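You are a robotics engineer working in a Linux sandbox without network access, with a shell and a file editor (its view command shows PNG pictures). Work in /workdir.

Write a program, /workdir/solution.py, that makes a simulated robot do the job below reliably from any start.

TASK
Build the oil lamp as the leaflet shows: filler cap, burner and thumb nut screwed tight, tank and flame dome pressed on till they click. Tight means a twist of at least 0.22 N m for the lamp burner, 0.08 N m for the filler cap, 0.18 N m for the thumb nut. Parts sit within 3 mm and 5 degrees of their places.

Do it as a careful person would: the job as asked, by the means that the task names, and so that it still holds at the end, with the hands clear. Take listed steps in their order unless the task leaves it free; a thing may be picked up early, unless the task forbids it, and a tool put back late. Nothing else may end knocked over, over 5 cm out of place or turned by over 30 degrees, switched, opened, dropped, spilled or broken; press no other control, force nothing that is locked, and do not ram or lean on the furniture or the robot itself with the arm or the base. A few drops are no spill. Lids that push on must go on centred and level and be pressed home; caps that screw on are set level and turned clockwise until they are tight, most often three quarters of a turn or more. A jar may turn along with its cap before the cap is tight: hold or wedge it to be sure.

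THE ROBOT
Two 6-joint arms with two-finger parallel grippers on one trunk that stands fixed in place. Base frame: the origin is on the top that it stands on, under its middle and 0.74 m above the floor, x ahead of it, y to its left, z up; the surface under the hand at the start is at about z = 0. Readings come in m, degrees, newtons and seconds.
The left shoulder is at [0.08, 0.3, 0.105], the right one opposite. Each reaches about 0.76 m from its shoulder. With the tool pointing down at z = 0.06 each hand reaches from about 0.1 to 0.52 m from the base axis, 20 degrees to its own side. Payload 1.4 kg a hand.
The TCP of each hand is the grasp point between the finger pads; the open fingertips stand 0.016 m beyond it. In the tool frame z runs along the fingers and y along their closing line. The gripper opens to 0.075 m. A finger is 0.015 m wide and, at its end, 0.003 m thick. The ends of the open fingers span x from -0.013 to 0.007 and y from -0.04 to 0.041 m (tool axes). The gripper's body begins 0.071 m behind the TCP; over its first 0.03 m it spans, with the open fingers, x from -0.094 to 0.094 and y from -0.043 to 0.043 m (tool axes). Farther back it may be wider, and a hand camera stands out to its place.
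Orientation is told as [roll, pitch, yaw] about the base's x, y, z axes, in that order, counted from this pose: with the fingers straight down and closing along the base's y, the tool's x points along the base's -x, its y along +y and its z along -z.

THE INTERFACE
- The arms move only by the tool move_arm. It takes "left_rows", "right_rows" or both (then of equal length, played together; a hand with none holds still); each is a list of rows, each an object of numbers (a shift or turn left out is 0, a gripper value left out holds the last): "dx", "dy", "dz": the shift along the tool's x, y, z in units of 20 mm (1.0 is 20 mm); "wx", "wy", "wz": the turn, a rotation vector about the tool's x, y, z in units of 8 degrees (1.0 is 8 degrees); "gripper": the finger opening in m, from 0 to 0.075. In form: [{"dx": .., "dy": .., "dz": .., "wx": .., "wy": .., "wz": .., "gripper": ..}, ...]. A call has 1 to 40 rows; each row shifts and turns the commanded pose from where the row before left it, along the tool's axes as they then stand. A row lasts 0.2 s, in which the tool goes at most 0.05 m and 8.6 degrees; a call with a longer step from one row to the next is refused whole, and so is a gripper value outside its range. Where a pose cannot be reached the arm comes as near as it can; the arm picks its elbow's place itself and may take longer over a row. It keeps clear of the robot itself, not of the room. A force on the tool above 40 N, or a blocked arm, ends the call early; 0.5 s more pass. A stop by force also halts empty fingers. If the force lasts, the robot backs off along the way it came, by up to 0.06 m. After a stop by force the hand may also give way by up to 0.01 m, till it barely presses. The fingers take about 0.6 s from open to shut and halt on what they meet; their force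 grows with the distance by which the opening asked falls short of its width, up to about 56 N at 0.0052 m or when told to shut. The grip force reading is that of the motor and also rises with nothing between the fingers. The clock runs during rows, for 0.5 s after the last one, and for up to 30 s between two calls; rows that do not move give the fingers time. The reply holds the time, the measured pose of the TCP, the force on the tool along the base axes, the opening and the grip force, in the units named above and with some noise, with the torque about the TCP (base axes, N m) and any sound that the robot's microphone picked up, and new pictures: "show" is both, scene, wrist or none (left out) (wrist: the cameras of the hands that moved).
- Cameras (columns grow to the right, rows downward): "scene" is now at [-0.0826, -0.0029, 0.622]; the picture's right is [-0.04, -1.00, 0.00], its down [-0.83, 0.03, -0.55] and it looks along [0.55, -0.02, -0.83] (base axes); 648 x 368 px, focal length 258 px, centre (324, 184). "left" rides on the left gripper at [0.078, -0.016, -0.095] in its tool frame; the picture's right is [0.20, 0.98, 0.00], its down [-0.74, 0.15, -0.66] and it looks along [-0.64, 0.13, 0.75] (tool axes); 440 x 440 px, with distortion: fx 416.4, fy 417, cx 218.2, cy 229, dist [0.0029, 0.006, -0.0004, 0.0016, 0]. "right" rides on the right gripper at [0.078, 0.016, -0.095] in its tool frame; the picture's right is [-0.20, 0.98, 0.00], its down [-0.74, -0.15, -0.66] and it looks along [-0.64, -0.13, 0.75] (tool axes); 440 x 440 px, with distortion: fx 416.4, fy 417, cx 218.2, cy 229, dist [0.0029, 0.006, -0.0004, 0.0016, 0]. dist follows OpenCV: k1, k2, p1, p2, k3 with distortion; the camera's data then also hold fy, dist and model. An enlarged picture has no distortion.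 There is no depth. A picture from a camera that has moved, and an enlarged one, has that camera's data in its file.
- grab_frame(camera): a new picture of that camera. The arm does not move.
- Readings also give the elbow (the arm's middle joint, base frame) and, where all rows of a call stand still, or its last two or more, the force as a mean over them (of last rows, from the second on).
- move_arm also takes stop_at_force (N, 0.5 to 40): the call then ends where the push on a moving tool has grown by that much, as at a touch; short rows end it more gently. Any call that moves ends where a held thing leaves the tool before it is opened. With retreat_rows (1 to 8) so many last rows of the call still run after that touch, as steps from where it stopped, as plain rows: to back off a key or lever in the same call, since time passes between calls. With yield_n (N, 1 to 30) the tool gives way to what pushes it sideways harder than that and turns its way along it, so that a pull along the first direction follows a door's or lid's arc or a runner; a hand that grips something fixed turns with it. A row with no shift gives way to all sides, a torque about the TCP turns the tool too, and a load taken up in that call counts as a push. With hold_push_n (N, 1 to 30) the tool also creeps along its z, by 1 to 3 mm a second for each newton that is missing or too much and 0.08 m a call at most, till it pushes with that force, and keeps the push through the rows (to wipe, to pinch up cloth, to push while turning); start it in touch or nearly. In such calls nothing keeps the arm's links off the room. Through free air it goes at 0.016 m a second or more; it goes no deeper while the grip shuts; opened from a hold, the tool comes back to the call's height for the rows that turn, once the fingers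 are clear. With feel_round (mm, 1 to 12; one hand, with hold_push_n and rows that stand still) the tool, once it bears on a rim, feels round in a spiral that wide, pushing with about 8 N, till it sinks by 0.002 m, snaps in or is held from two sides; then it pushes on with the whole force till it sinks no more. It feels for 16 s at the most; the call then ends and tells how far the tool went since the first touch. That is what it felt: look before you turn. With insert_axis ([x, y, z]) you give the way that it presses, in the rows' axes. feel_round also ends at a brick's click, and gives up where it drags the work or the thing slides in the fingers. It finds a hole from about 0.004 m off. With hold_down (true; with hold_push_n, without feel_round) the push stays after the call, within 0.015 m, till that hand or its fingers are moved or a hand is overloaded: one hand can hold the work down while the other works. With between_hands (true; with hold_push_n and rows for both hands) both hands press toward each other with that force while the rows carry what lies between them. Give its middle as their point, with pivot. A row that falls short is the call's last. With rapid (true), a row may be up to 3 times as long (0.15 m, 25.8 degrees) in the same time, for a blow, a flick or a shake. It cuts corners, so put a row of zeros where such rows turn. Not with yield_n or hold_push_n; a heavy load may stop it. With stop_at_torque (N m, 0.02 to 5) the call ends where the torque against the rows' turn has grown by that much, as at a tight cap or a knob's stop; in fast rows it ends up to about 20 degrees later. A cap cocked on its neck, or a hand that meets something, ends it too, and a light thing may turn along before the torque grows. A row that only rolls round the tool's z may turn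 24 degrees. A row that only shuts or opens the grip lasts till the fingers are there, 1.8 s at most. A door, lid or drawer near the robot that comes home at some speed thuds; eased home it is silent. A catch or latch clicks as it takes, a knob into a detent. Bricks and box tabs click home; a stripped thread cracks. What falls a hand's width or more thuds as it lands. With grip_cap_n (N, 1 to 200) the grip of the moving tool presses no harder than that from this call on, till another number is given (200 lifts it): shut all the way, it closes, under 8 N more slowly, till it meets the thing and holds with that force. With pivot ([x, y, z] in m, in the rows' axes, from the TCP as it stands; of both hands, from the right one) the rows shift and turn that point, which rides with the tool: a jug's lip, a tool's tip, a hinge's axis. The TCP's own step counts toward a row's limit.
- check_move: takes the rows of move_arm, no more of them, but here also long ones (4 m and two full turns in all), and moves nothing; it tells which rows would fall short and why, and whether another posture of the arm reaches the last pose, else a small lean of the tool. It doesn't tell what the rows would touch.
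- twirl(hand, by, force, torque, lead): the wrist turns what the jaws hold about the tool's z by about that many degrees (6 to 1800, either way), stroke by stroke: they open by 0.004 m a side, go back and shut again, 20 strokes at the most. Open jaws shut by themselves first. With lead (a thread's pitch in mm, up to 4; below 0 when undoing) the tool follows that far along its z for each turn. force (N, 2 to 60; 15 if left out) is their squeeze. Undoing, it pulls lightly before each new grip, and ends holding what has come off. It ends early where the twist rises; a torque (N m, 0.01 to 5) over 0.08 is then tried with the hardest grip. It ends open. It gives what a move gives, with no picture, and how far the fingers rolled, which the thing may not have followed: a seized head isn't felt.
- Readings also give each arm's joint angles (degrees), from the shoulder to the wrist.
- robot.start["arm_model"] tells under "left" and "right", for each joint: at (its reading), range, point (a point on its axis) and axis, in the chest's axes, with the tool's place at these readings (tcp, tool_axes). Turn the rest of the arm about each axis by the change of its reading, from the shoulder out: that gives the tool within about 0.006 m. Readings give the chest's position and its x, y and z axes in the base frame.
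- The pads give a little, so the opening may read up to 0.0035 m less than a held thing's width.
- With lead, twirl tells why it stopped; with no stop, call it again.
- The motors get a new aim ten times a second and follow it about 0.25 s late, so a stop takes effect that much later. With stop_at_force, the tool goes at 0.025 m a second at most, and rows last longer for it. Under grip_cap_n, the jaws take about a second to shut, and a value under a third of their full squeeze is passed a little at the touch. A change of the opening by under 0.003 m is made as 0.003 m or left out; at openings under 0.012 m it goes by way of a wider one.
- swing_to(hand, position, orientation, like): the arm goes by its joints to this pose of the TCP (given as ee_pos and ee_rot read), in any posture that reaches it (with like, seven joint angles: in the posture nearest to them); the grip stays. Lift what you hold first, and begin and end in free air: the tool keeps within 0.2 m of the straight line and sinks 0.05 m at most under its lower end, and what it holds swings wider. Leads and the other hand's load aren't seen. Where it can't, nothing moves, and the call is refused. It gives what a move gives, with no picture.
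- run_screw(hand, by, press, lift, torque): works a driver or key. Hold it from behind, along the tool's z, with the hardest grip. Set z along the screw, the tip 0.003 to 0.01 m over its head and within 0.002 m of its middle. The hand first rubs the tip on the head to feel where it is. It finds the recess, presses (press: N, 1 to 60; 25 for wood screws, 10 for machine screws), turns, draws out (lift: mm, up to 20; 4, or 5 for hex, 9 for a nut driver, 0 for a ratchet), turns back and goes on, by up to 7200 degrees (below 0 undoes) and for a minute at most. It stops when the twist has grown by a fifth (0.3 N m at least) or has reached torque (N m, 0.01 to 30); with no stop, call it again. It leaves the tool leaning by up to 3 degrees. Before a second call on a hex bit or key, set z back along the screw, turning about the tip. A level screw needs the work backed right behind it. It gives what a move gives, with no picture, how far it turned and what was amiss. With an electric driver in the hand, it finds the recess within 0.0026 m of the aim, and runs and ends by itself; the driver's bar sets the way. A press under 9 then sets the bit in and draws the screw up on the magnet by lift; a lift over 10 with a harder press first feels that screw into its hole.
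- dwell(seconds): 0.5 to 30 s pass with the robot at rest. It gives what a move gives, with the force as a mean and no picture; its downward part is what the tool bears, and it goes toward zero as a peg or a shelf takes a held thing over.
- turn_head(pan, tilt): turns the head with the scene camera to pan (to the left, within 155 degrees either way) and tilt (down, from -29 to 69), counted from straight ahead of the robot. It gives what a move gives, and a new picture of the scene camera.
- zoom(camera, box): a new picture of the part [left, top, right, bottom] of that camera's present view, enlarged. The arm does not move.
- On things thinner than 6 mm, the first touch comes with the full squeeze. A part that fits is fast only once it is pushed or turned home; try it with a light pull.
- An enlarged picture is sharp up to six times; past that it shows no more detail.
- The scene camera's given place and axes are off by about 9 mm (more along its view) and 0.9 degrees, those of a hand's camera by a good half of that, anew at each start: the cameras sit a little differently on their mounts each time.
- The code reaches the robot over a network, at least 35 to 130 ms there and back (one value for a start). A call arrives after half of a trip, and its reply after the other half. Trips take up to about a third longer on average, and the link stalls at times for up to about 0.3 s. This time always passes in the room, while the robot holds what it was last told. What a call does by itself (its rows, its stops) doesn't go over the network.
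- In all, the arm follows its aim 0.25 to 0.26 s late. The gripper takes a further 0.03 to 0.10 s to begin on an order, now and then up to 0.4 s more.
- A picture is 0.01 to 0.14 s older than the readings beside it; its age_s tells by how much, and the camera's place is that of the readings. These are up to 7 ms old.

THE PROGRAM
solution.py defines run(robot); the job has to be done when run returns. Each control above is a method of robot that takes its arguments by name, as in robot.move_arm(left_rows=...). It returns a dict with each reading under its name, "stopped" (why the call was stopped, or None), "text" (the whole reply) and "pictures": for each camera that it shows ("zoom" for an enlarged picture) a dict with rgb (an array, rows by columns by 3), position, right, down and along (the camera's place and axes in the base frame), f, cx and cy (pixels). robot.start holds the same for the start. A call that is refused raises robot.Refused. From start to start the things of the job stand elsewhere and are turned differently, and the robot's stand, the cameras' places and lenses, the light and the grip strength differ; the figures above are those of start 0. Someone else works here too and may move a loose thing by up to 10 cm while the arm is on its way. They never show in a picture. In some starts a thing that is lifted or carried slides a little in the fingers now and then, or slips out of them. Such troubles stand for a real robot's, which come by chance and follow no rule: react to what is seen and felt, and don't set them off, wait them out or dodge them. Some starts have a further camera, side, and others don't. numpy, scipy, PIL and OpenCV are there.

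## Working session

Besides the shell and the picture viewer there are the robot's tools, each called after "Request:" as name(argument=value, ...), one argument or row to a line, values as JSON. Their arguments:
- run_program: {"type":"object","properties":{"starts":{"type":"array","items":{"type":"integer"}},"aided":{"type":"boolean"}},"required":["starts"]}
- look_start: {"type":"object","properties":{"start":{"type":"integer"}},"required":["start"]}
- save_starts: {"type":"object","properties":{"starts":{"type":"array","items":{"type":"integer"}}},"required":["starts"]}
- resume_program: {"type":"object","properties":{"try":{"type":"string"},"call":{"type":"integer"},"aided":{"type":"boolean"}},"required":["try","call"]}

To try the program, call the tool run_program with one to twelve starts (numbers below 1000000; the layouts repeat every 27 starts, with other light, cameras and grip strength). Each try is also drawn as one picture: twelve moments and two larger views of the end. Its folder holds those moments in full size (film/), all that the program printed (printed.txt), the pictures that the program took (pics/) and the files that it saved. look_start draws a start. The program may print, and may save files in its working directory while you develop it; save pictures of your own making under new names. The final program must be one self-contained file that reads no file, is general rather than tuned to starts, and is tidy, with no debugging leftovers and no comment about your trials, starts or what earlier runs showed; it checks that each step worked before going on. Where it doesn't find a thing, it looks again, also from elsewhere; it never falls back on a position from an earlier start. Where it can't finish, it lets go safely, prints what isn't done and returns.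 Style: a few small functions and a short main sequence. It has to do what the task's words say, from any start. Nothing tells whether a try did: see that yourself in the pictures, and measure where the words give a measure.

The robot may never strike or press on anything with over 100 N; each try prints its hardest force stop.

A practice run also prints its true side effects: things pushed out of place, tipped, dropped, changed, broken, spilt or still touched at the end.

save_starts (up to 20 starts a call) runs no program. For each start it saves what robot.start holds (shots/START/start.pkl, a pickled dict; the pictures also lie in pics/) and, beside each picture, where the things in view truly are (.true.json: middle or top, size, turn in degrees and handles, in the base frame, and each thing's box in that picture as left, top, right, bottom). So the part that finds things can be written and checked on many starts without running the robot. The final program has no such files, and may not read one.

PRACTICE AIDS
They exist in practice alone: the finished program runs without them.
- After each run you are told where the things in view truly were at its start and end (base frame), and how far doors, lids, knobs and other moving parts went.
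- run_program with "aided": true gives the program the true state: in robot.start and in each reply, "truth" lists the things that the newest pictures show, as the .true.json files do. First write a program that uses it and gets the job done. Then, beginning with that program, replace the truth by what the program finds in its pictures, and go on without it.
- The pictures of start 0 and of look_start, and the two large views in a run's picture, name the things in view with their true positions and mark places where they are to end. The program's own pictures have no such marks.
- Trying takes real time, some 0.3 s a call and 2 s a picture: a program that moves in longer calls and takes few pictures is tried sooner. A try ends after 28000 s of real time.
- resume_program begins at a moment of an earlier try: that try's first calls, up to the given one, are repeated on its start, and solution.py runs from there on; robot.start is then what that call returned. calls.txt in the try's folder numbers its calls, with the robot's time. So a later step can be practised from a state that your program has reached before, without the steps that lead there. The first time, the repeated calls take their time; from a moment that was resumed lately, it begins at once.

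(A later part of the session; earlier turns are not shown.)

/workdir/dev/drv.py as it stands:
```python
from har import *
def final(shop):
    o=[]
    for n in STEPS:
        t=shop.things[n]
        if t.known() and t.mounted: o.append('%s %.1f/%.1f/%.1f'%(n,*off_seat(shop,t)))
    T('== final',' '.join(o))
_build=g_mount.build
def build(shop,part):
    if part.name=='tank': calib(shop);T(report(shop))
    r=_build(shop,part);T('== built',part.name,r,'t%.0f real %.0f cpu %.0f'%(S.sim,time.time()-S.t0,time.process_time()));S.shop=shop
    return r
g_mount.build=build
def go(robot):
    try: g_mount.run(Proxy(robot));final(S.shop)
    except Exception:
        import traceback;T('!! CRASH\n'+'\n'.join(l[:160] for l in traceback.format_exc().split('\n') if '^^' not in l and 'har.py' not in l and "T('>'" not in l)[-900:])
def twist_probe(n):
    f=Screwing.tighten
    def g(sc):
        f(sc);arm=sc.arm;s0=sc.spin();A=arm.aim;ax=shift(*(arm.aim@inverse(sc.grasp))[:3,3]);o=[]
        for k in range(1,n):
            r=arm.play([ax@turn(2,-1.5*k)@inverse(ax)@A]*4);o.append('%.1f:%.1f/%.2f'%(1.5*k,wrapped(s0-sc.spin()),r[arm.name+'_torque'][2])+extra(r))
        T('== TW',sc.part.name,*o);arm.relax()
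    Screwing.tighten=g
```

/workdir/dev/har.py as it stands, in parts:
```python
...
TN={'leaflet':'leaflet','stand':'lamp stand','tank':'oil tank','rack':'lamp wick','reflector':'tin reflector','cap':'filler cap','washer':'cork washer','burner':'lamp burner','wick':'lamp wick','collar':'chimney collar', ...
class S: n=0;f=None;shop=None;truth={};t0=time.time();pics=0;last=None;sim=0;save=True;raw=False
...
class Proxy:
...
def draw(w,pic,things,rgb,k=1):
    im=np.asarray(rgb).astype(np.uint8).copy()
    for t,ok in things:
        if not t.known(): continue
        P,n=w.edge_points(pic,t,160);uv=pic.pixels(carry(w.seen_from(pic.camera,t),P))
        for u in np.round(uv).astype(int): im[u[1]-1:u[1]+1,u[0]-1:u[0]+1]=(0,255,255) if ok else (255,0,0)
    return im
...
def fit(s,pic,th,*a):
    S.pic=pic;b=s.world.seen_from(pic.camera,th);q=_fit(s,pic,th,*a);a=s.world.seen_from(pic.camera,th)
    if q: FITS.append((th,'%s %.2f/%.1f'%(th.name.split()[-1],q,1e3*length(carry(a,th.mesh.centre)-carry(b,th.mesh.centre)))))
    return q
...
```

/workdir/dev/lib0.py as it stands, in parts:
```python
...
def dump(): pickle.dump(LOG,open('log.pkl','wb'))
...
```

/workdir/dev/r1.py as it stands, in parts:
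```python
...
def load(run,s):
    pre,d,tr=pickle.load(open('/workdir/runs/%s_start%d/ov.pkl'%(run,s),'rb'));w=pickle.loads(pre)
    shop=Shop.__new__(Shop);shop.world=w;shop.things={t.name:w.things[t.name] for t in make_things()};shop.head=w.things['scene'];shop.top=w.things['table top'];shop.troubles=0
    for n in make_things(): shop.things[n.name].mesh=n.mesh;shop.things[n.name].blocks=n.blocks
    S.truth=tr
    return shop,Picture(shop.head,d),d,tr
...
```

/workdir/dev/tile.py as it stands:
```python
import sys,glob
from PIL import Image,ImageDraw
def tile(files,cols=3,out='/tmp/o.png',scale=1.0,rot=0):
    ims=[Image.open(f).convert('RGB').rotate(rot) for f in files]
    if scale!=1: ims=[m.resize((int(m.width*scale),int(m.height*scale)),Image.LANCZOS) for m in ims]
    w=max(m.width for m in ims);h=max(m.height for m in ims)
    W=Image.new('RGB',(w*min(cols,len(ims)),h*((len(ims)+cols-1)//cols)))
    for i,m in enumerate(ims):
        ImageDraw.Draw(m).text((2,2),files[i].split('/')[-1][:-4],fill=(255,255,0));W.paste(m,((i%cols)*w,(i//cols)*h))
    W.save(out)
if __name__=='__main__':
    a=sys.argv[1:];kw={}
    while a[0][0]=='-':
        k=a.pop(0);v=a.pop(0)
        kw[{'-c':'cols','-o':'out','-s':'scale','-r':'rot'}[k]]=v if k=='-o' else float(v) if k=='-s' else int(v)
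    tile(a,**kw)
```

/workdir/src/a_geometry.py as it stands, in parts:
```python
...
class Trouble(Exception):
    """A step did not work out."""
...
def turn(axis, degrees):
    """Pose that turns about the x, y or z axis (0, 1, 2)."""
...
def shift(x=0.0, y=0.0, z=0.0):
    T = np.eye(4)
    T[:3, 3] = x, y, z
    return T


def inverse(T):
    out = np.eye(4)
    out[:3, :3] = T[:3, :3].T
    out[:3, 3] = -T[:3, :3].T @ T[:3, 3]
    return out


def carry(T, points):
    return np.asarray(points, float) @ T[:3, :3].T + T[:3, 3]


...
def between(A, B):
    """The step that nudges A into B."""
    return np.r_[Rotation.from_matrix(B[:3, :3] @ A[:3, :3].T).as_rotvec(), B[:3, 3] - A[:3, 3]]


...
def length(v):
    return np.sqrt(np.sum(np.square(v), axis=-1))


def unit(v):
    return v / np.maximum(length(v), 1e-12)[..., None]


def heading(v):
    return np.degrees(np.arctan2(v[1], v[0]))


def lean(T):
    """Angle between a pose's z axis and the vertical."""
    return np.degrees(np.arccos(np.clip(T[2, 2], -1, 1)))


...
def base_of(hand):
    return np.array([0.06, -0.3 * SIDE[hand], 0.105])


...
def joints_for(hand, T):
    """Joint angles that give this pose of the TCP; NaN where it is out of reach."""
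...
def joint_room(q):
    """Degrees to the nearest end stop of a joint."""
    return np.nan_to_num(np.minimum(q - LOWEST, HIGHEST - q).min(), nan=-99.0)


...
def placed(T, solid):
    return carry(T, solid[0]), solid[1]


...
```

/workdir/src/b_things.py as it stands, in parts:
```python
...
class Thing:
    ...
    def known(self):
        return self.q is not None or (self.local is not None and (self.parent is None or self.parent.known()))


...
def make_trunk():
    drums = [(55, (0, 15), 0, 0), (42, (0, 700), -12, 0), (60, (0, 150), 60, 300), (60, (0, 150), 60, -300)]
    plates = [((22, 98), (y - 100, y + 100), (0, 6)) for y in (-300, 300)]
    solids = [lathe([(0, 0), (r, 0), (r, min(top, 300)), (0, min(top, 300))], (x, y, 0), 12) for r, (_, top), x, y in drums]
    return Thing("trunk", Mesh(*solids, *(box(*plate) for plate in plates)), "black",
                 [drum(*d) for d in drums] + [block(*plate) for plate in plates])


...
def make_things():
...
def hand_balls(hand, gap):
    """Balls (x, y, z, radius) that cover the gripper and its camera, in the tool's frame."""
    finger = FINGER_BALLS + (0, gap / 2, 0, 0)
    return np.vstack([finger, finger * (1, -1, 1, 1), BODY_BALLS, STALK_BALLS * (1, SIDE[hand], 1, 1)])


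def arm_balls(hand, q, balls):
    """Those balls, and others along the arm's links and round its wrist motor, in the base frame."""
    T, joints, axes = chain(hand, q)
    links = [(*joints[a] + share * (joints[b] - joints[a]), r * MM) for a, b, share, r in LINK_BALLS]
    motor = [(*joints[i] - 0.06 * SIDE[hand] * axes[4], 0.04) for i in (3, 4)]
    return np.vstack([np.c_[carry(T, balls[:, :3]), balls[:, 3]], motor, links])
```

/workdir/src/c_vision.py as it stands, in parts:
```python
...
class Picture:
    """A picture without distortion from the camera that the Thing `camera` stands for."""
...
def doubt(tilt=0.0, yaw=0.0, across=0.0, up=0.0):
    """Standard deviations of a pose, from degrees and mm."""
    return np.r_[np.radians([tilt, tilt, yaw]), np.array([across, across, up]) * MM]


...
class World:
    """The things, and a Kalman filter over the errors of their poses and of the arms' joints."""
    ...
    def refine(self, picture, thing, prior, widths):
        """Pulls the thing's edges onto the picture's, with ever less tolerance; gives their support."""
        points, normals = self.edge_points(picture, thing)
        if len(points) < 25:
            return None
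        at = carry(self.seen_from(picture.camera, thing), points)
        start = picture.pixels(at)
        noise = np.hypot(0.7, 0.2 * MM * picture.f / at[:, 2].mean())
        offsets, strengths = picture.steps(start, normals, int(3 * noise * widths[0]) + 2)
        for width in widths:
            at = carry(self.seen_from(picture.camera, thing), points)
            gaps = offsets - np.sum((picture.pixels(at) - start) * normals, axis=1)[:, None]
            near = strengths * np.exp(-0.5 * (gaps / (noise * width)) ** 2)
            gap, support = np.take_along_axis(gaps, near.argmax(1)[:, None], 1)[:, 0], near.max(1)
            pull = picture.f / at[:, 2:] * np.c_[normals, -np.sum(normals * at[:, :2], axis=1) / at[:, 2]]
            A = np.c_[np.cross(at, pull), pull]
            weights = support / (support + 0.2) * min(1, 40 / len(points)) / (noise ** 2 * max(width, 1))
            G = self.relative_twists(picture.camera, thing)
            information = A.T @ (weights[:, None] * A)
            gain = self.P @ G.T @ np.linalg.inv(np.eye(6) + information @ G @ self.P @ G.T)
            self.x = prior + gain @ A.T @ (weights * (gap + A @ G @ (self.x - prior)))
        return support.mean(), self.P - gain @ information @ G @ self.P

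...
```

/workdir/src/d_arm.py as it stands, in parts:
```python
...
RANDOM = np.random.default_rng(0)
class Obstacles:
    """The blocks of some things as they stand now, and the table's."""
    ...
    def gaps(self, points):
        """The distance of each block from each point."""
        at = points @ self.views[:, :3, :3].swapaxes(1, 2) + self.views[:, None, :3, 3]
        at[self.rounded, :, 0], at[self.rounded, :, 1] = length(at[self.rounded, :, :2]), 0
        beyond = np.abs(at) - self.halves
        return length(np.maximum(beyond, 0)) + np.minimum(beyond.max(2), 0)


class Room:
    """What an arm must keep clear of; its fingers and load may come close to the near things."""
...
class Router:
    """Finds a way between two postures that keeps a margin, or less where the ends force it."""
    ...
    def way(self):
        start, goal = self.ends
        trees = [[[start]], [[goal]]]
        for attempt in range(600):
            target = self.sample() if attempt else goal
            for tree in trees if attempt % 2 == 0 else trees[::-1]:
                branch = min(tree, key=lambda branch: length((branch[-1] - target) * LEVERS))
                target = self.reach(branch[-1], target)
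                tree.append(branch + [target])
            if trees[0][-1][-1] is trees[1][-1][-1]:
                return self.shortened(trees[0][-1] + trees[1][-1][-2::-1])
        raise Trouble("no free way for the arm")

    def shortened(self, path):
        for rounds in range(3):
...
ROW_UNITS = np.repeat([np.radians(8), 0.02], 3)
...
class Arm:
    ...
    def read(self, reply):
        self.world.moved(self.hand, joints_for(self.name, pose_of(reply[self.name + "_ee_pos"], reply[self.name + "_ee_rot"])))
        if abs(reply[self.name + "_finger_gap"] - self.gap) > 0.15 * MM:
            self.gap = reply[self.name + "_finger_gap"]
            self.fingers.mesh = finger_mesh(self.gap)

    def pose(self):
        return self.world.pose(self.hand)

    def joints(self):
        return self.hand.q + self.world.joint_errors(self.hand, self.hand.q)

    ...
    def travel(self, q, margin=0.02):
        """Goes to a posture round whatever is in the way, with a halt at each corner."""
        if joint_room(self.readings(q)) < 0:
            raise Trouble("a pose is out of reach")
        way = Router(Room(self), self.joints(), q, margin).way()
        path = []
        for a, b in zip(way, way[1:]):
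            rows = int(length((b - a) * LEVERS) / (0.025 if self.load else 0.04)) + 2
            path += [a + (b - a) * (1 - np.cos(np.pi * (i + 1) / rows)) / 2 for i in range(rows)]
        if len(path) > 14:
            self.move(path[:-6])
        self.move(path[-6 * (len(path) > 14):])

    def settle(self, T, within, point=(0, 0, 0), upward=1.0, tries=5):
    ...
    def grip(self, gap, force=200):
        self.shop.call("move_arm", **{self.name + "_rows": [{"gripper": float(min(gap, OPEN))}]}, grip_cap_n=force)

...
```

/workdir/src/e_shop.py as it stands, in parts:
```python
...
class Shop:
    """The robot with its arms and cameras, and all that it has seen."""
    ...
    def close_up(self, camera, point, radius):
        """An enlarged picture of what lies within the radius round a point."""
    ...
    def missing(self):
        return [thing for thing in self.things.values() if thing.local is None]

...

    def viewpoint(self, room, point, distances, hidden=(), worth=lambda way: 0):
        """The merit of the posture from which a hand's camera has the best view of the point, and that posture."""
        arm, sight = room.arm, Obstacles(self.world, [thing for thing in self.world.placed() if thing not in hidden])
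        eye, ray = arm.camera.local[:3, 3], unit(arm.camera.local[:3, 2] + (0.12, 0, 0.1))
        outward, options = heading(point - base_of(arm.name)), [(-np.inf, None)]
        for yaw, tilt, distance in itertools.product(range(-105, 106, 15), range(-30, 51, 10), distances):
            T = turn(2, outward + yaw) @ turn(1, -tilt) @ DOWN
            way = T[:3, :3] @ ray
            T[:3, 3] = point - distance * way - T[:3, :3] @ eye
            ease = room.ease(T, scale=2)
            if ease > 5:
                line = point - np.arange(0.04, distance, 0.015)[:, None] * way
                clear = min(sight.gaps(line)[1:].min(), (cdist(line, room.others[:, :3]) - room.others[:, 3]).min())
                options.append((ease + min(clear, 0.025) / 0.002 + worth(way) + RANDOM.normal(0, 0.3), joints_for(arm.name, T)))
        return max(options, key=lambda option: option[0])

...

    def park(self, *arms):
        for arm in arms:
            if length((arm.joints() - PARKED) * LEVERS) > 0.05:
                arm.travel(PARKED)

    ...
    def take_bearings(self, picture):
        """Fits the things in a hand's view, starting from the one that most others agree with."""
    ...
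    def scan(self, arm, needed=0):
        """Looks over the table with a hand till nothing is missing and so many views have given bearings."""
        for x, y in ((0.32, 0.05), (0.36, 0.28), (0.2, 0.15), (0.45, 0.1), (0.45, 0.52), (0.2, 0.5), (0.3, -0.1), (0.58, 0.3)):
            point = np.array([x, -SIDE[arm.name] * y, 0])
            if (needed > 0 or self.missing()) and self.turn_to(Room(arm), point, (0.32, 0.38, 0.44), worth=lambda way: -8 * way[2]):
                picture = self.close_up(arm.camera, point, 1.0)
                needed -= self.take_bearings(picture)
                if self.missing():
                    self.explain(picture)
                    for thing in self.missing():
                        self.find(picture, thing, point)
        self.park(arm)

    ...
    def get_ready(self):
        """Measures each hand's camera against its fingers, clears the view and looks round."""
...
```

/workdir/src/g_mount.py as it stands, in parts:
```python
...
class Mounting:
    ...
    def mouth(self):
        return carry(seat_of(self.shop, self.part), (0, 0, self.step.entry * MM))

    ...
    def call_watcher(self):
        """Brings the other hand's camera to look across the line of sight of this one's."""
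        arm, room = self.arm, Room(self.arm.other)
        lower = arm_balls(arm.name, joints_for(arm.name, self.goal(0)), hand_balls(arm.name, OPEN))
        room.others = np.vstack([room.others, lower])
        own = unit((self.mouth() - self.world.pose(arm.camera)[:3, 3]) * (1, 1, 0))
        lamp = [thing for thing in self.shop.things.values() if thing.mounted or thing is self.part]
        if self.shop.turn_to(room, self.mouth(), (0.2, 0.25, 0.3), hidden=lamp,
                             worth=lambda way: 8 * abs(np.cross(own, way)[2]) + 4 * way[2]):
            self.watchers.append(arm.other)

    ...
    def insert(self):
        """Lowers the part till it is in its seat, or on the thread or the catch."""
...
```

```bash
cd /workdir/runs/020_start4; python3 -c "
from PIL import Image
im=Image.open('v329_survey.jpg');print(im.size);im.resize((1300,738)).save('/tmp/a.jpg')"; sed -n 1,60p trace.txt | grep -v "^#" | cut -c1-300 | head -22
```

```text
(1814, 1030)
  #2 look L: fingers 0.83/5.6 
  #4 look L: fingers 0.80/1.4 
  #7 look R: fingers 0.79/6.4 
  #9 look R: fingers 0.73/1.5 
  find leaflet True 11.0s
  find stand True 7.6s
  survey leaflet [601,-104,138]; stand [1,-5,-1]; tank [1,-1,0]; rack [409,298,49]; cap [-1,-4,-1]; washer [12,2,-12]; burner [-1,-6,-12] L140; wick [3,-3,0]; collar [-2,-5,0]; dome [-2,-6,0]; nut [-2,-2,0]; chimney [-4,-7,0]; reflector [4,-2,-2] L52
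  #25 bearings left camera True stand 0.48/0.2, tank 0.97/0.0, cap 0.52/0.2, collar 0.50/0.4, dome 0.64/0.5, nut 0.71/0.1
  #27 bearings left camera True stand 0.56/0.3, tank 0.77/0.3, rack 0.44/0.3, washer 0.60/0.2, wick 0.83/0.0, reflector 0.55/0.2
  #30 bearings left camera True stand 0.52/0.1, rack 0.61/0.1, washer 0.77/0.1, wick 0.74/0.1, collar 0.54/0.3, dome 0.65/0.3, chimney 0.67/0.3
  #34 bearings right camera True stand 0.54/0.2, rack 0.88/0.2, cap 0.66/0.1, burner 0.59/0.6, collar 0.69/0.1, nut 0.84/0.1
  #36 bearings right camera True cap 0.59/0.2, burner 0.48/0.5, collar 0.68/0.1, dome 0.80/0.1, chimney 0.50/0.1
  #39 bearings right camera True stand 0.48/0.3, cap 0.54/0.2, collar 0.56/0.2, nut 0.73/0.4
  calib left [0.95, -0.34, -0.5, -2.6, 0.01, 1.92] sd [0.14, 0.15, 0.17, 0.16, 0.15, 0.18] cam [0.2, -0.23, 0.15] [4.6, 1.5, -5.5]
  calib right [-2.27, -0.93, 0.65, 1.91, 0.51, 1.92] sd [0.18, 0.17, 0.18, 0.16, 0.18, 0.24] cam [-0.4, -0.46, -0.25] [2.0, 3.0, -6.0]
leaflet [602,-116,141]; stand [8,-12,-1]; tank [9,-5,0]; rack [421,290,49]; cap [2,-10,0]; washer [13,-10,-1]; burner [6,-14,-22] L137; wick [14,-10,-1]; collar [1,-13,0]; dome [-2,-16,-1]; nut [1,-7,0]; chimney [-8,-13,0]; reflector [16,-11,-2] L52
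> slide_on (real 116s)
> take stand left ((42, -32, 19), 180, 20, 0) (real 116s)
  #45 look L: fingers 0.70/0.1, stand 0.55/1.8, cap 0.54/0.8, collar 0.53/0.4, dome 0.63/0.7, chimney 0.58/0.8 
  #47 look L: fingers 0.71/0.1, stand 0.50/1.0, cap 0.55/0.3, collar 0.58/0.3, dome 0.66/0.4, chimney 0.58/0.4 
> let_go left (real 140s)
  #58 look L: fingers 0.79/0.1, stand 0.46/4.6, tank 0.92/0.2, rack 0.53/1.3, wick 0.49/1.3, reflector 0.51/1.6 
```

View /tmp/a.jpg

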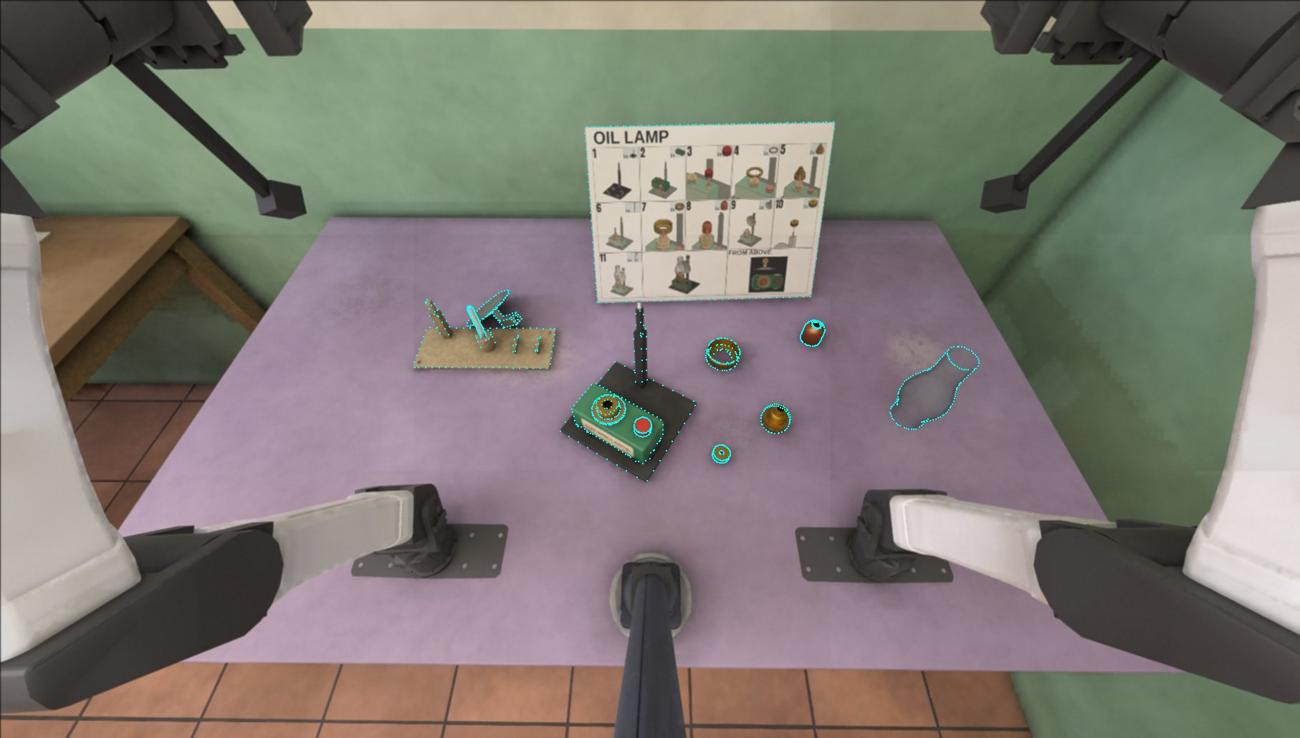

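```bash
cd /workdir; python3 - <<'E'
import re
p='src/e_shop.py';s=open(p).read()
a=s.index('    def viewpoint(');b=s.index('    def park(')
s=s[:a]+'''    def viewpoints(self, room, point, distances, hidden=(), worth=lambda way: 0):
        """Postures from which a hand's camera has a good view of the point, each with its merit and the arm."""
        arm, sight = room.arm, Obstacles(self.world, [thing for thing in self.world.placed() if thing not in hidden])
        eye, ray = arm.camera.local[:3, 3], unit(arm.camera.local[:3, 2] + (0.12, 0, 0.1))
        outward = heading(point - base_of(arm.name))
        for yaw, tilt, distance in itertools.product(range(-105, 106, 15), range(-30, 51, 10), distances):
            T = turn(2, outward + yaw) @ turn(1, -tilt) @ DOWN
            way = T[:3, :3] @ ray
            T[:3, 3] = point - distance * way - T[:3, :3] @ eye
            ease = room.ease(T, scale=2)
            if ease > 5:
                line = point - np.arange(0.04, distance, 0.015)[:, None] * way
                clear = min(sight.gaps(line)[1:].min(), (cdist(line, room.others[:, :3]) - room.others[:, 3]).min())
                merit = ease + min(clear, 0.025) / 0.002 + worth(way) + RANDOM.normal(0, 0.3 + min(self.troubles, 2))
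                yield merit, arm, joints_for(arm.name, T)

    def turn_to(self, viewpoints, alone=True):
        """Takes an arm to the best viewpoint to which there is a way, and tells which arm."""
        for _, arm, q in sorted(viewpoints, key=lambda viewpoint: -viewpoint[0])[:20:4]:
            self.park(*[arm.other] * alone)
            way = Router(Room(arm), arm.joints(), q, 0.035).way()
            if way:
                arm.go_along(way)
                return arm

'''+s[b:]
s=s.replace('''            if (needed > 0 or self.missing()) and self.turn_to(Room(arm), point, (0.32, 0.38, 0.44), worth=lambda way: -8 * way[2]):
''','''            views = self.viewpoints(Room(arm), point, (0.32, 0.38, 0.44), worth=lambda way: -8 * way[2])
            if (needed > 0 or self.missing()) and self.turn_to(views):
''')
open(p,'w').write(s)
p='src/d_arm.py';s=open(p).read()
s=s.replace('''        for attempt in range(600):
''','''        for attempt in range(400):
            self.margin *= 0.6 if attempt % 100 == 99 else 1
''').replace('''        raise Trouble("no free way for the arm")

    def shortened''','''        return None

    def shortened''')
s=s.replace('''        way = Router(Room(self), self.joints(), q, margin).way()
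        path = []
''','''        way = Router(Room(self), self.joints(), q, margin).way()
        if not way:
            raise Trouble(f"no free way for the {self.name} arm")
        self.go_along(way)

    def go_along(self, way):
        """Goes through these postures, with a halt at each."""
        path = []
''').replace('round whatever is in the way, with a halt at each corner."""','round whatever is in the way."""')
open(p,'w').write(s)
p='src/g_mount.py';s=open(p).read()
s=s.replace('''        if self.shop.turn_to(room, self.mouth(), (0.2, 0.25, 0.3), hidden=lamp,
                             worth=lambda way: 8 * abs(np.cross(own, way)[2]) + 4 * way[2]):
''','''        views = self.shop.viewpoints(room, self.mouth(), (0.2, 0.25, 0.3), lamp,
                                     lambda way: 8 * abs(np.cross(own, way)[2]) + 4 * way[2])
        if self.shop.turn_to(views, alone=False):
''')
open(p,'w').write(s)
E
cat > solution.py <<'E'
import sys; sys.path.insert(0,'/workdir/dev')
from drv import *
def probe(shop):
    out=[];rng=np.random.default_rng(1)
    for arm,hov,lo,hi in ((shop.arms[0],(.2,-.1),(0.0,-.3),(.2,0.05)),(shop.arms[1],(.2,.1),(0.0,-.05),(.2,.3)),(shop.arms[0],(.25,.25),(-.02,.1),(.25,.55))):
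        shop.park(arm.other)
        T0=shift(*hov,.3)@turn(2,heading(np.r_[hov,0]-base_of(arm.name)))@turn(1,-50)@DOWN
        try: arm.travel(joints_for(arm.name,T0))
        except Trouble as e: T('!!',e);continue
        room=Room(arm,.048);tr=Obstacles(shop.world,[shop.world.things['trunk']]);n=0
        arm.grip(.048)
        for _ in range(20000):
            p=np.r_[rng.uniform(lo,hi),rng.uniform(.012,.12)]
            X=shift(*p)@turn(2,heading(p-base_of(arm.name))+rng.uniform(-90,90))@turn(1,-rng.uniform(-10,55))@DOWN
            q=joints_for(arm.name,X)
            if joint_room(q)<4: continue
            b=arm_balls(arm.name,q,room.balls);g=(tr.gaps(b[:-8,:3])-b[:-8,3])[1:]
            if not 0<g.min()<.05: continue
            rows=[];A=arm.aim
            for B in (shift(z=.1)@X,X):
                rows.append(dict(zip(("wx","wy","wz","dx","dy","dz"),(between(np.eye(4),inverse(A)@B)/ROW_UNITS).tolist())));A=B
            try: r=shop.robot.r.check_move(**{arm.name+'_rows':rows})
            except Exception as e: r={'text':str(e)}
            out.append((arm.name,X,r['text']));n+=1
            if n>=110: break
    pickle.dump(out,open('probe.pkl','wb'))
def run(robot):
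    shop=Shop(Proxy(robot));shop.get_ready();w=shop.world
    for name in ('reflector','reflector','stand','tank','cap','washer','burner','wick','collar','dome','nut','chimney'):
        th=shop.things[name]
        if not th.known(): continue
        P=w.pose(th);mid=carry(P,th.mesh.centre)
        worth=(lambda way:-8*way@P[:3,2]) if name=='reflector' and not os.path.exists('insp_reflector.pkl') else (lambda way:4*way[2]*(name!='reflector'))
        arms=sorted(shop.arms,key=lambda a:length(mid-base_of(a.name)))
        try:
            for a in arms:
                arm=shop.turn_to(shop.viewpoints(Room(a,but=[a.other]),mid,(.22,.28,.34),[th],worth))
                if arm: break
        except Trouble as e: T('!!',e);continue
        if not arm: T('!! no view',name);continue
        out=[]
        for rad in (1.0,th.mesh.radius+.05):
            shop.close_up(arm.camera,mid,rad);out.append(S.data)
        r=shop.robot;shop.robot=None
        pickle.dump((shop,arm.name,out,dict(S.truth)),open('insp_%s%s.pkl'%(name,'2'*os.path.exists('insp_%s.pkl'%name)),'wb'));shop.robot=r
        shop.take_bearings(Picture(arm.camera,out[0]))
    if os.getcwd().endswith('start4'): probe(shop)
    shop.park(*shop.arms)
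E
python3 -c "
import sys;sys.path.insert(0,'dev')
import solution"
```

```text
(no output)
```

Request:
run_program(
  starts=[1,2,3,4,7,10],
  aided=true,
)

```text
start 1: the program ran to its end; ended at 257 s after 104 calls; force stops 0; side effects: none; picture: runs/021_start1/film.png
truly, at the start (base frame, m): lamp stand middle [0.329, 0.144, 0.106], turned -13.0 degrees; cork washer middle [0.405, 0.325, 0.02], turned -90.0 degrees; lamp wick middle [0.405, 0.395, 0.06], turned -90.0 degrees; chimney collar middle [0.145, -0.099, 0.01], turned 32.0 degrees; glass chimney middle [0.427, -0.177, 0.08], turned -145.0 degrees; oil tank middle [0.22, 0.34, 0.033], turned 53.0 degrees; lamp burner middle [0.402, -0.04, 0.022], turned 106.0 degrees; flame dome middle [0.374, -0.284, 0.02], turned 78.0 degrees; filler cap middle [0.317, -0.052, 0.008], turned 79.0 degrees; thumb nut middle [0.234, -0.178, 0.007], turned 35.0 degrees; leaflet middle [0.609, -0.153, 0.133], turned -91.0 degrees
truly, at the end (base frame, m): lamp stand middle [0.329, 0.144, 0.106], turned -13.0 degrees; cork washer middle [0.405, 0.325, 0.02], turned -90.0 degrees; lamp wick middle [0.405, 0.395, 0.06], turned -90.0 degrees; chimney collar middle [0.145, -0.099, 0.01], turned 32.0 degrees; glass chimney middle [0.427, -0.177, 0.08], turned -145.0 degrees; tin reflector middle [0.406, 0.583, 0.016], turned -36.0 degrees; oil tank middle [0.22, 0.34, 0.033], turned 53.0 degrees; lamp burner middle [0.402, -0.04, 0.022], turned 106.0 degrees; flame dome middle [0.374, -0.284, 0.02], turned 78.0 degrees; filler cap middle [0.317, -0.052, 0.008], turned 79.0 degrees; thumb nut middle [0.234, -0.178, 0.007], turned 35.0 degrees

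start 2: the program ran to its end; ended at 220 s after 98 calls; force stops 0; side effects: none; picture: runs/021_start2/film.png
truly, at the start (base frame, m): lamp stand middle [0.365, -0.037, 0.106], turned -52.0 degrees; cork washer middle [0.269, 0.092, 0.02], turned -45.0 degrees; lamp wick middle [0.219, 0.141, 0.06], turned -45.0 degrees; chimney collar middle [0.354, -0.394, 0.01], turned 175.0 degrees; glass chimney middle [0.581, -0.312, 0.08], turned 38.0 degrees; tin reflector middle [0.036, 0.168, 0.022], turned 68.0 degrees; oil tank middle [0.145, -0.07, 0.033], turned -112.0 degrees; lamp burner middle [0.509, -0.165, 0.022], turned 37.0 degrees; flame dome middle [0.254, -0.14, 0.02], turned -83.0 degrees; filler cap middle [0.248, -0.223, 0.008], turned -128.0 degrees; thumb nut middle [0.545, -0.239, 0.007], turned -78.0 degrees; leaflet middle [0.642, 0.047, 0.133], turned -43.0 degrees
truly, at the end (base frame, m): lamp stand middle [0.365, -0.037, 0.106], turned -52.0 degrees; cork washer middle [0.269, 0.092, 0.02], turned -45.0 degrees; lamp wick middle [0.219, 0.141, 0.06], turned -45.0 degrees; chimney collar middle [0.354, -0.394, 0.01], turned 175.0 degrees; glass chimney middle [0.581, -0.312, 0.08], turned 38.0 degrees; tin reflector middle [0.036, 0.168, 0.022], turned 68.0 degrees; oil tank middle [0.145, -0.07, 0.033], turned -112.0 degrees; lamp burner middle [0.509, -0.165, 0.022], turned 37.0 degrees; flame dome middle [0.254, -0.14, 0.02], turned -83.0 degrees; filler cap middle [0.248, -0.223, 0.008], turned -128.0 degrees; thumb nut middle [0.545, -0.239, 0.007], turned -78.0 degrees

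start 3: the program ran to its end; ended at 209 s after 91 calls; force stops 0; side effects: none; picture: runs/021_start3/film.png
truly, at the start (base frame, m): lamp stand middle [0.357, 0.254, 0.106], turned 114.0 degrees; cork washer middle [0.404, 0.442, 0.016], turned -88.0 degrees; chimney collar middle [0.267, -0.03, 0.01], turned -67.0 degrees; glass chimney middle [0.442, -0.1, 0.08], turned 166.0 degrees; oil tank middle [0.146, 0.455, 0.033], turned 170.0 degrees; lamp burner middle [0.336, 0.101, 0.022], turned 170.0 degrees; flame dome middle [0.304, -0.109, 0.02], turned 120.0 degrees; filler cap middle [0.383, 0.001, 0.008], turned -126.0 degrees; thumb nut middle [0.231, -0.185, 0.007], turned -46.0 degrees; leaflet middle [0.612, 0.079, 0.133], turned -89.0 degrees
truly, at the end (base frame, m): lamp stand middle [0.357, 0.254, 0.106], turned 114.0 degrees; cork washer middle [0.404, 0.442, 0.016], turned -88.0 degrees; lamp wick middle [0.405, 0.495, 0.06], turned -90.0 degrees; chimney collar middle [0.193, -0.003, 0.01], turned -66.0 degrees; glass chimney middle [0.442, -0.1, 0.08], turned 166.0 degrees; tin reflector middle [0.5, 0.645, 0.016], turned -97.0 degrees; oil tank middle [0.146, 0.455, 0.033], turned 170.0 degrees; lamp burner middle [0.336, 0.101, 0.022], turned 170.0 degrees; flame dome middle [0.304, -0.109, 0.02], turned 120.0 degrees; filler cap middle [0.383, 0.001, 0.008], turned -126.0 degrees; thumb nut middle [0.231, -0.185, 0.007], turned -46.0 degrees

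start 4: the program ran to its end; ended at 250 s after 437 calls; force stops 0; side effects: none; picture: runs/021_start4/film.png
truly, at the start (base frame, m): lamp stand middle [0.396, 0.047, 0.106], turned 74.0 degrees; cork washer middle [0.405, 0.225, 0.02], turned -90.0 degrees; lamp wick middle [0.405, 0.295, 0.06], turned -90.0 degrees; chimney collar middle [0.391, -0.125, 0.01], turned -35.0 degrees; glass chimney middle [0.274, -0.416, 0.08], turned -50.0 degrees; tin reflector middle [0.471, 0.29, 0.016], turned 153.0 degrees; oil tank middle [0.198, 0.207, 0.033], turned 8.0 degrees; lamp burner middle [0.262, -0.198, 0.022], turned 63.0 degrees; flame dome middle [0.435, -0.292, 0.02], turned -20.0 degrees; filler cap middle [0.317, -0.127, 0.008], turned 173.0 degrees; thumb nut middle [0.2, -0.107, 0.007], turned 82.0 degrees; leaflet middle [0.625, -0.097, 0.133], turned -87.0 degrees
truly, at the end (base frame, m): lamp stand middle [0.396, 0.047, 0.106], turned 74.0 degrees; cork washer middle [0.405, 0.225, 0.02], turned -90.0 degrees; lamp wick middle [0.405, 0.295, 0.06], turned -90.0 degrees; chimney collar middle [0.391, -0.125, 0.01], turned -35.0 degrees; glass chimney middle [0.274, -0.416, 0.08], turned -50.0 degrees; tin reflector middle [0.471, 0.29, 0.016], turned 153.0 degrees; oil tank middle [0.198, 0.207, 0.033], turned 8.0 degrees; lamp burner middle [0.262, -0.198, 0.022], turned 63.0 degrees; flame dome middle [0.435, -0.292, 0.02], turned -20.0 degrees; filler cap middle [0.317, -0.127, 0.008], turned 173.0 degrees; thumb nut middle [0.2, -0.107, 0.007], turned 82.0 degrees

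start 7: the program ran to its end; ended at 244 s after 102 calls; force stops 0; side effects: none; picture: runs/021_start7/film.png
truly, at the start (base frame, m): lamp stand middle [0.366, 0.074, 0.106], turned 170.0 degrees; cork washer middle [0.355, 0.275, 0.02], turned -90.0 degrees; lamp wick middle [0.355, 0.345, 0.06], turned -90.0 degrees; chimney collar middle [0.215, 0.218, 0.01], turned -74.0 degrees; glass chimney middle [0.099, -0.121, 0.08], turned -25.0 degrees; tin reflector middle [0.268, 0.476, 0.016], turned -54.0 degrees; oil tank middle [0.486, 0.259, 0.033], turned 169.0 degrees; lamp burner middle [0.343, -0.069, 0.022], turned -53.0 degrees; flame dome middle [0.423, -0.163, 0.02], turned 17.0 degrees; filler cap middle [0.381, -0.217, 0.008], turned 90.0 degrees; thumb nut middle [0.114, -0.227, 0.007], turned -85.0 degrees; leaflet middle [0.603, -0.075, 0.133], turned -88.0 degrees
truly, at the end (base frame, m): lamp stand middle [0.366, 0.074, 0.106], turned 170.0 degrees; cork washer middle [0.355, 0.275, 0.02], turned -90.0 degrees; lamp wick middle [0.355, 0.345, 0.06], turned -90.0 degrees; chimney collar middle [0.215, 0.218, 0.01], turned -74.0 degrees; glass chimney middle [0.099, -0.121, 0.08], turned -25.0 degrees; tin reflector middle [0.268, 0.476, 0.016], turned -54.0 degrees; oil tank middle [0.486, 0.259, 0.033], turned 169.0 degrees; lamp burner middle [0.343, -0.069, 0.022], turned -53.0 degrees; flame dome middle [0.423, -0.163, 0.02], turned 17.0 degrees; filler cap middle [0.381, -0.217, 0.008], turned 90.0 degrees; thumb nut middle [0.114, -0.227, 0.007], turned -85.0 degrees

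start 10: the program ran to its end; ended at 284 s after 116 calls; force stops 0; side effects: none; picture: runs/021_start10/film.png
truly, at the start (base frame, m): lamp stand middle [0.37, 0.08, 0.106], turned -35.0 degrees; cork washer middle [0.598, 0.239, 0.01], turned -135.0 degrees; lamp wick middle [0.636, 0.276, 0.06], turned -135.0 degrees; chimney collar middle [0.171, -0.249, 0.01], turned -129.0 degrees; glass chimney middle [0.244, -0.055, 0.08], turned 23.0 degrees; tin reflector middle [0.584, 0.363, 0.016], turned -96.0 degrees; oil tank middle [0.395, 0.302, 0.033], turned 1.0 degrees; lamp burner middle [0.057, 0.074, 0.022], turned 63.0 degrees; flame dome middle [0.216, -0.176, 0.02], turned -121.0 degrees; filler cap middle [0.126, 0.022, 0.008], turned 145.0 degrees; thumb nut middle [0.174, 0.123, 0.007], turned -175.0 degrees; leaflet middle [0.452, -0.225, 0.133], turned -135.0 degrees
truly, at the end (base frame, m): lamp stand middle [0.37, 0.08, 0.106], turned -35.0 degrees; cork washer middle [0.598, 0.239, 0.01], turned -135.0 degrees; lamp wick middle [0.636, 0.276, 0.06], turned -135.0 degrees; chimney collar middle [0.171, -0.249, 0.01], turned -129.0 degrees; glass chimney middle [0.244, -0.055, 0.08], turned 23.0 degrees; tin reflector middle [0.584, 0.363, 0.016], turned -96.0 degrees; oil tank middle [0.395, 0.302, 0.033], turned 1.0 degrees; lamp burner middle [0.057, 0.074, 0.022], turned 63.0 degrees; flame dome middle [0.216, -0.176, 0.02], turned -121.0 degrees; filler cap middle [0.126, 0.022, 0.008], turned 145.0 degrees; thumb nut middle [0.174, 0.123, 0.007], turned -175.0 degrees
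```

```bash
cd /workdir; grep -h '^!!' runs/021_*/trace.txt; cat > dev/e2.py <<'E'
from har import *
D=pickle.load(open('/workdir/runs/021_start4/probe.pkl','rb'))
import collections
print(collections.Counter(re.sub(r'[-0-9.]+','#',t)[:170] for _,_,t in D).most_common(8))
w=World();tr=w.add(make_trunk());w.put(tr,np.eye(4),doubt());O=Obstacles(w,[tr])
rows=[]
for name,X,t in D:
    q=joints_for(name,X);b=arm_balls(name,q,hand_balls(name,.048))[:-8];g=(O.gaps(b[:,:3])-b[:,3])[1:]
    k,i=np.unravel_index(g.argmin(),g.shape)
    bad='row 2' in t and 'body' in t
    rows.append((name,k,'fing' if i<42 else 'body' if i<50 else 'stalk' if i<54 else 'motor',round(g.min()*1e3),bad))
for key in sorted({r[:3] for r in rows}):
    print(key,'bad',sorted(r[3] for r in rows if r[:3]==key and r[4]),'ok',sorted(r[3] for r in rows if r[:3]==key and not r[4]))
E
python3 dev/e2.py
```

```text
[('every row is in reach', 189), ('left hand would fall short: row #, # (row #: joint # at its end (# is at the shoulder); short by # m and # degrees; another posture of the arm reaches the last pose)', 44), ('left hand would fall short: row # (row #: joint # at its end (# is at the shoulder); short by # m and # degrees; another posture of the arm reaches the last pose)', 34), ('right hand would fall short: row # (row #: joint # at its end (# is at the shoulder); short by # m and # degrees; another posture of the arm reaches the last pose)', 20), ("left hand would fall short: row # (row #: the arm would meet the robot's body; short by # m and # degrees; no clear posture reaches the last pose from here; it does with ", 8), ('right hand would fall short: row #, # (row #: joint # at its end (# is at the shoulder); short by # m and # degrees; another posture of the arm reaches the last pose)', 8), ('left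 hand would fall short: row #, # (row #: joint # at its end (# is at the shoulder); short by # m and # degrees; no clear posture reaches the last pose from here; it d', 6), ('left hand would fall short: row #, # (row #: joint # at its end (# is at the shoulder); short by # m and # degrees; no clear posture reaches the last pose from here)', 3)]
('left', np.int64(0), 'fing') bad [] ok [10, 20, 23, 34, 50]
('left', np.int64(1), 'body') bad [3] ok [4, 10, 12, 31, 39, 41]
('left', np.int64(1), 'fing') bad [0, 6] ok [3, 4, 7, 14, 17, 17, 17, 21, 21, 21, 21, 23, 24, 24, 26, 27, 32, 34, 35, 35, 36, 38, 39, 40, 44, 44, 44, 44, 45]
('left', np.int64(1), 'motor') bad [] ok [1, 1, 1, 3, 5, 8, 9, 18, 24, 29, 34, 37]
('left', np.int64(1), 'stalk') bad [8] ok [2, 3, 6, 8, 8, 10, 11, 11, 12, 17, 17, 17, 19, 20, 22, 23, 26, 27, 27, 28, 32, 33, 35, 37, 37, 39, 41, 42, 44, 47, 47, 48]
('left', np.int64(2), 'body') bad [5] ok [11, 15, 29, 31, 33, 39, 40, 50]
('left', np.int64(2), 'fing') bad [] ok [0, 6, 6, 9, 10, 12, 12, 15, 16, 17, 17, 18, 18, 19, 25, 25, 32, 35, 38, 41, 41, 42, 42]
('left', np.int64(2), 'stalk') bad [11] ok [2, 2, 2, 2, 5, 5, 6, 9, 10, 10, 10, 11, 12, 13, 13, 14, 15, 16, 17, 17, 18, 20, 22, 23, 24, 25, 25, 26, 27, 28, 28, 29, 29, 31, 31, 33, 33, 34, 34, 36, 36, 37, 40, 41, 42, 42, 42, 45, 45, 48, 48, 49, 49]
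('left', np.int64(3), 'body') bad [] ok [39]
('left', np.int64(3), 'fing') bad [1] ok [1, 1, 3, 5, 8, 10, 10, 11, 12, 14, 17, 18, 19, 19, 22, 22, 25, 26, 29, 30, 33, 34, 39, 40, 43, 43, 44, 45, 46, 48, 50]
('left', np.int64(3), 'motor') bad [] ok [2, 38, 40, 45]
('left', np.int64(3), 'stalk') bad [] ok [33]
('left', np.int64(4), 'fing') bad [] ok [49]
('left', np.int64(5), 'fing') bad [2] ok [16, 17, 47, 49, 49]
('left', np.int64(5), 'stalk') bad [15] ok []
('right', np.int64(0), 'fing') bad [2] ok [38, 41, 46]
('right', np.int64(1), 'body') bad [] ok [10, 14, 16, 49]
('right', np.int64(1), 'fing') bad [] ok [0, 2, 6, 7, 7, 9, 11, 16, 16, 19, 22, 23, 24, 27, 27, 29, 34, 35, 37, 37, 39, 39, 44, 45, 48, 48, 49, 49, 49]
('right', np.int64(1), 'motor') bad [] ok [7, 12, 15, 18]
('right', np.int64(1), 'stalk') bad [] ok [0, 2, 3, 4, 4, 4, 6, 6, 7, 8, 8, 10, 10, 15, 19, 22, 24, 26, 30, 31, 31, 32, 32, 34, 34, 35, 36, 36, 37, 38, 38, 48, 49]
('right', np.int64(2), 'fing') bad [24] ok [6, 7, 8, 9, 16, 19, 22, 23, 25, 26, 26, 27, 27, 33, 37, 39, 42, 43, 44, 45, 47, 48, 49, 50]
('right', np.int64(2), 'motor') bad [] ok [10, 21, 23, 27, 33]
('right', np.int64(5), 'fing') bad [12, 18] ok [15, 19, 20, 21]
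```

```bash
cd /workdir; cat > dev/i1.py <<'E'
from har import *
def load(start,name,run='021'):
    shop,arm,data,truth=pickle.load(open('/workdir/runs/%s_start%d/insp_%s.pkl'%(run,start,name),'rb'))
    new={x.name:x for x in make_things()}
    for n,t in shop.things.items(): t.mesh,t.blocks=new[n].mesh,new[n].blocks;t.__dict__={**new[n].__dict__,**t.__dict__}
    arm=[a for a in shop.arms if a.name==arm][0]
    return shop,arm,data,truth
def true_pose(th,truth):
    t=truth[TN[th.name]]
    return shift(*t['centre'])@turn(2,t['yaw'])@turn(0,-t['tilt'])@shift(*-th.mesh.centre)
if __name__=='__main__':
    fs=[]
    for s in (1,2,3,4,7,10):
        for n in('reflector','reflector2'):
            try: shop,arm,data,truth=load(s,n)
            except FileNotFoundError: print(s,n,'none');continue
            th=shop.things['reflector'];pic=Picture(arm.camera,data[1]);q=shop.fit(pic,th,True);P=shop.world.pose(th);t=truth.get('tin reflector')
            print(s,n,'q%.2f'%q,'lean %.0f yaw %.0f'%(lean(P),heading(P[:,0])),t and (t['tilt'],t['yaw']))
            f='/tmp/r%d%s.jpg'%(s,n[9:]);Image.fromarray(draw(shop.world,pic,[(th,q)],data[1]['rgb'])).save(f);fs.append(f)
    os.system('python3 dev/tile.py -c 4 -s 0.75 -o /tmp/a.jpg '+' '.join(fs))
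E
python3 dev/i1.py; rm -f trace.txt
```

```text
1 reflector q0.55 lean 52 yaw -36 (52, -36.0)
1 reflector2 q0.68 lean 51 yaw -39 (52, -36.0)
2 reflector q0.00 lean 104 yaw 1 (90, 68.0)
2 reflector2 q0.65 lean 111 yaw 2 (90, 68.0)
3 reflector q0.65 lean 52 yaw -98 (52, -97.0)
3 reflector2 q0.69 lean 52 yaw -99 (52, -97.0)
4 reflector q0.58 lean 51 yaw 152 (52, 153.0)
4 reflector2 q0.55 lean 51 yaw 152 (52, 153.0)
7 reflector q0.42 lean 54 yaw -48 (52, -54.0)
7 reflector2 q0.69 lean 52 yaw -46 (52, -54.0)
10 reflector q0.62 lean 52 yaw -86 (52, -96.0)
10 reflector2 q0.71 lean 52 yaw -86 (52, -96.0)
```

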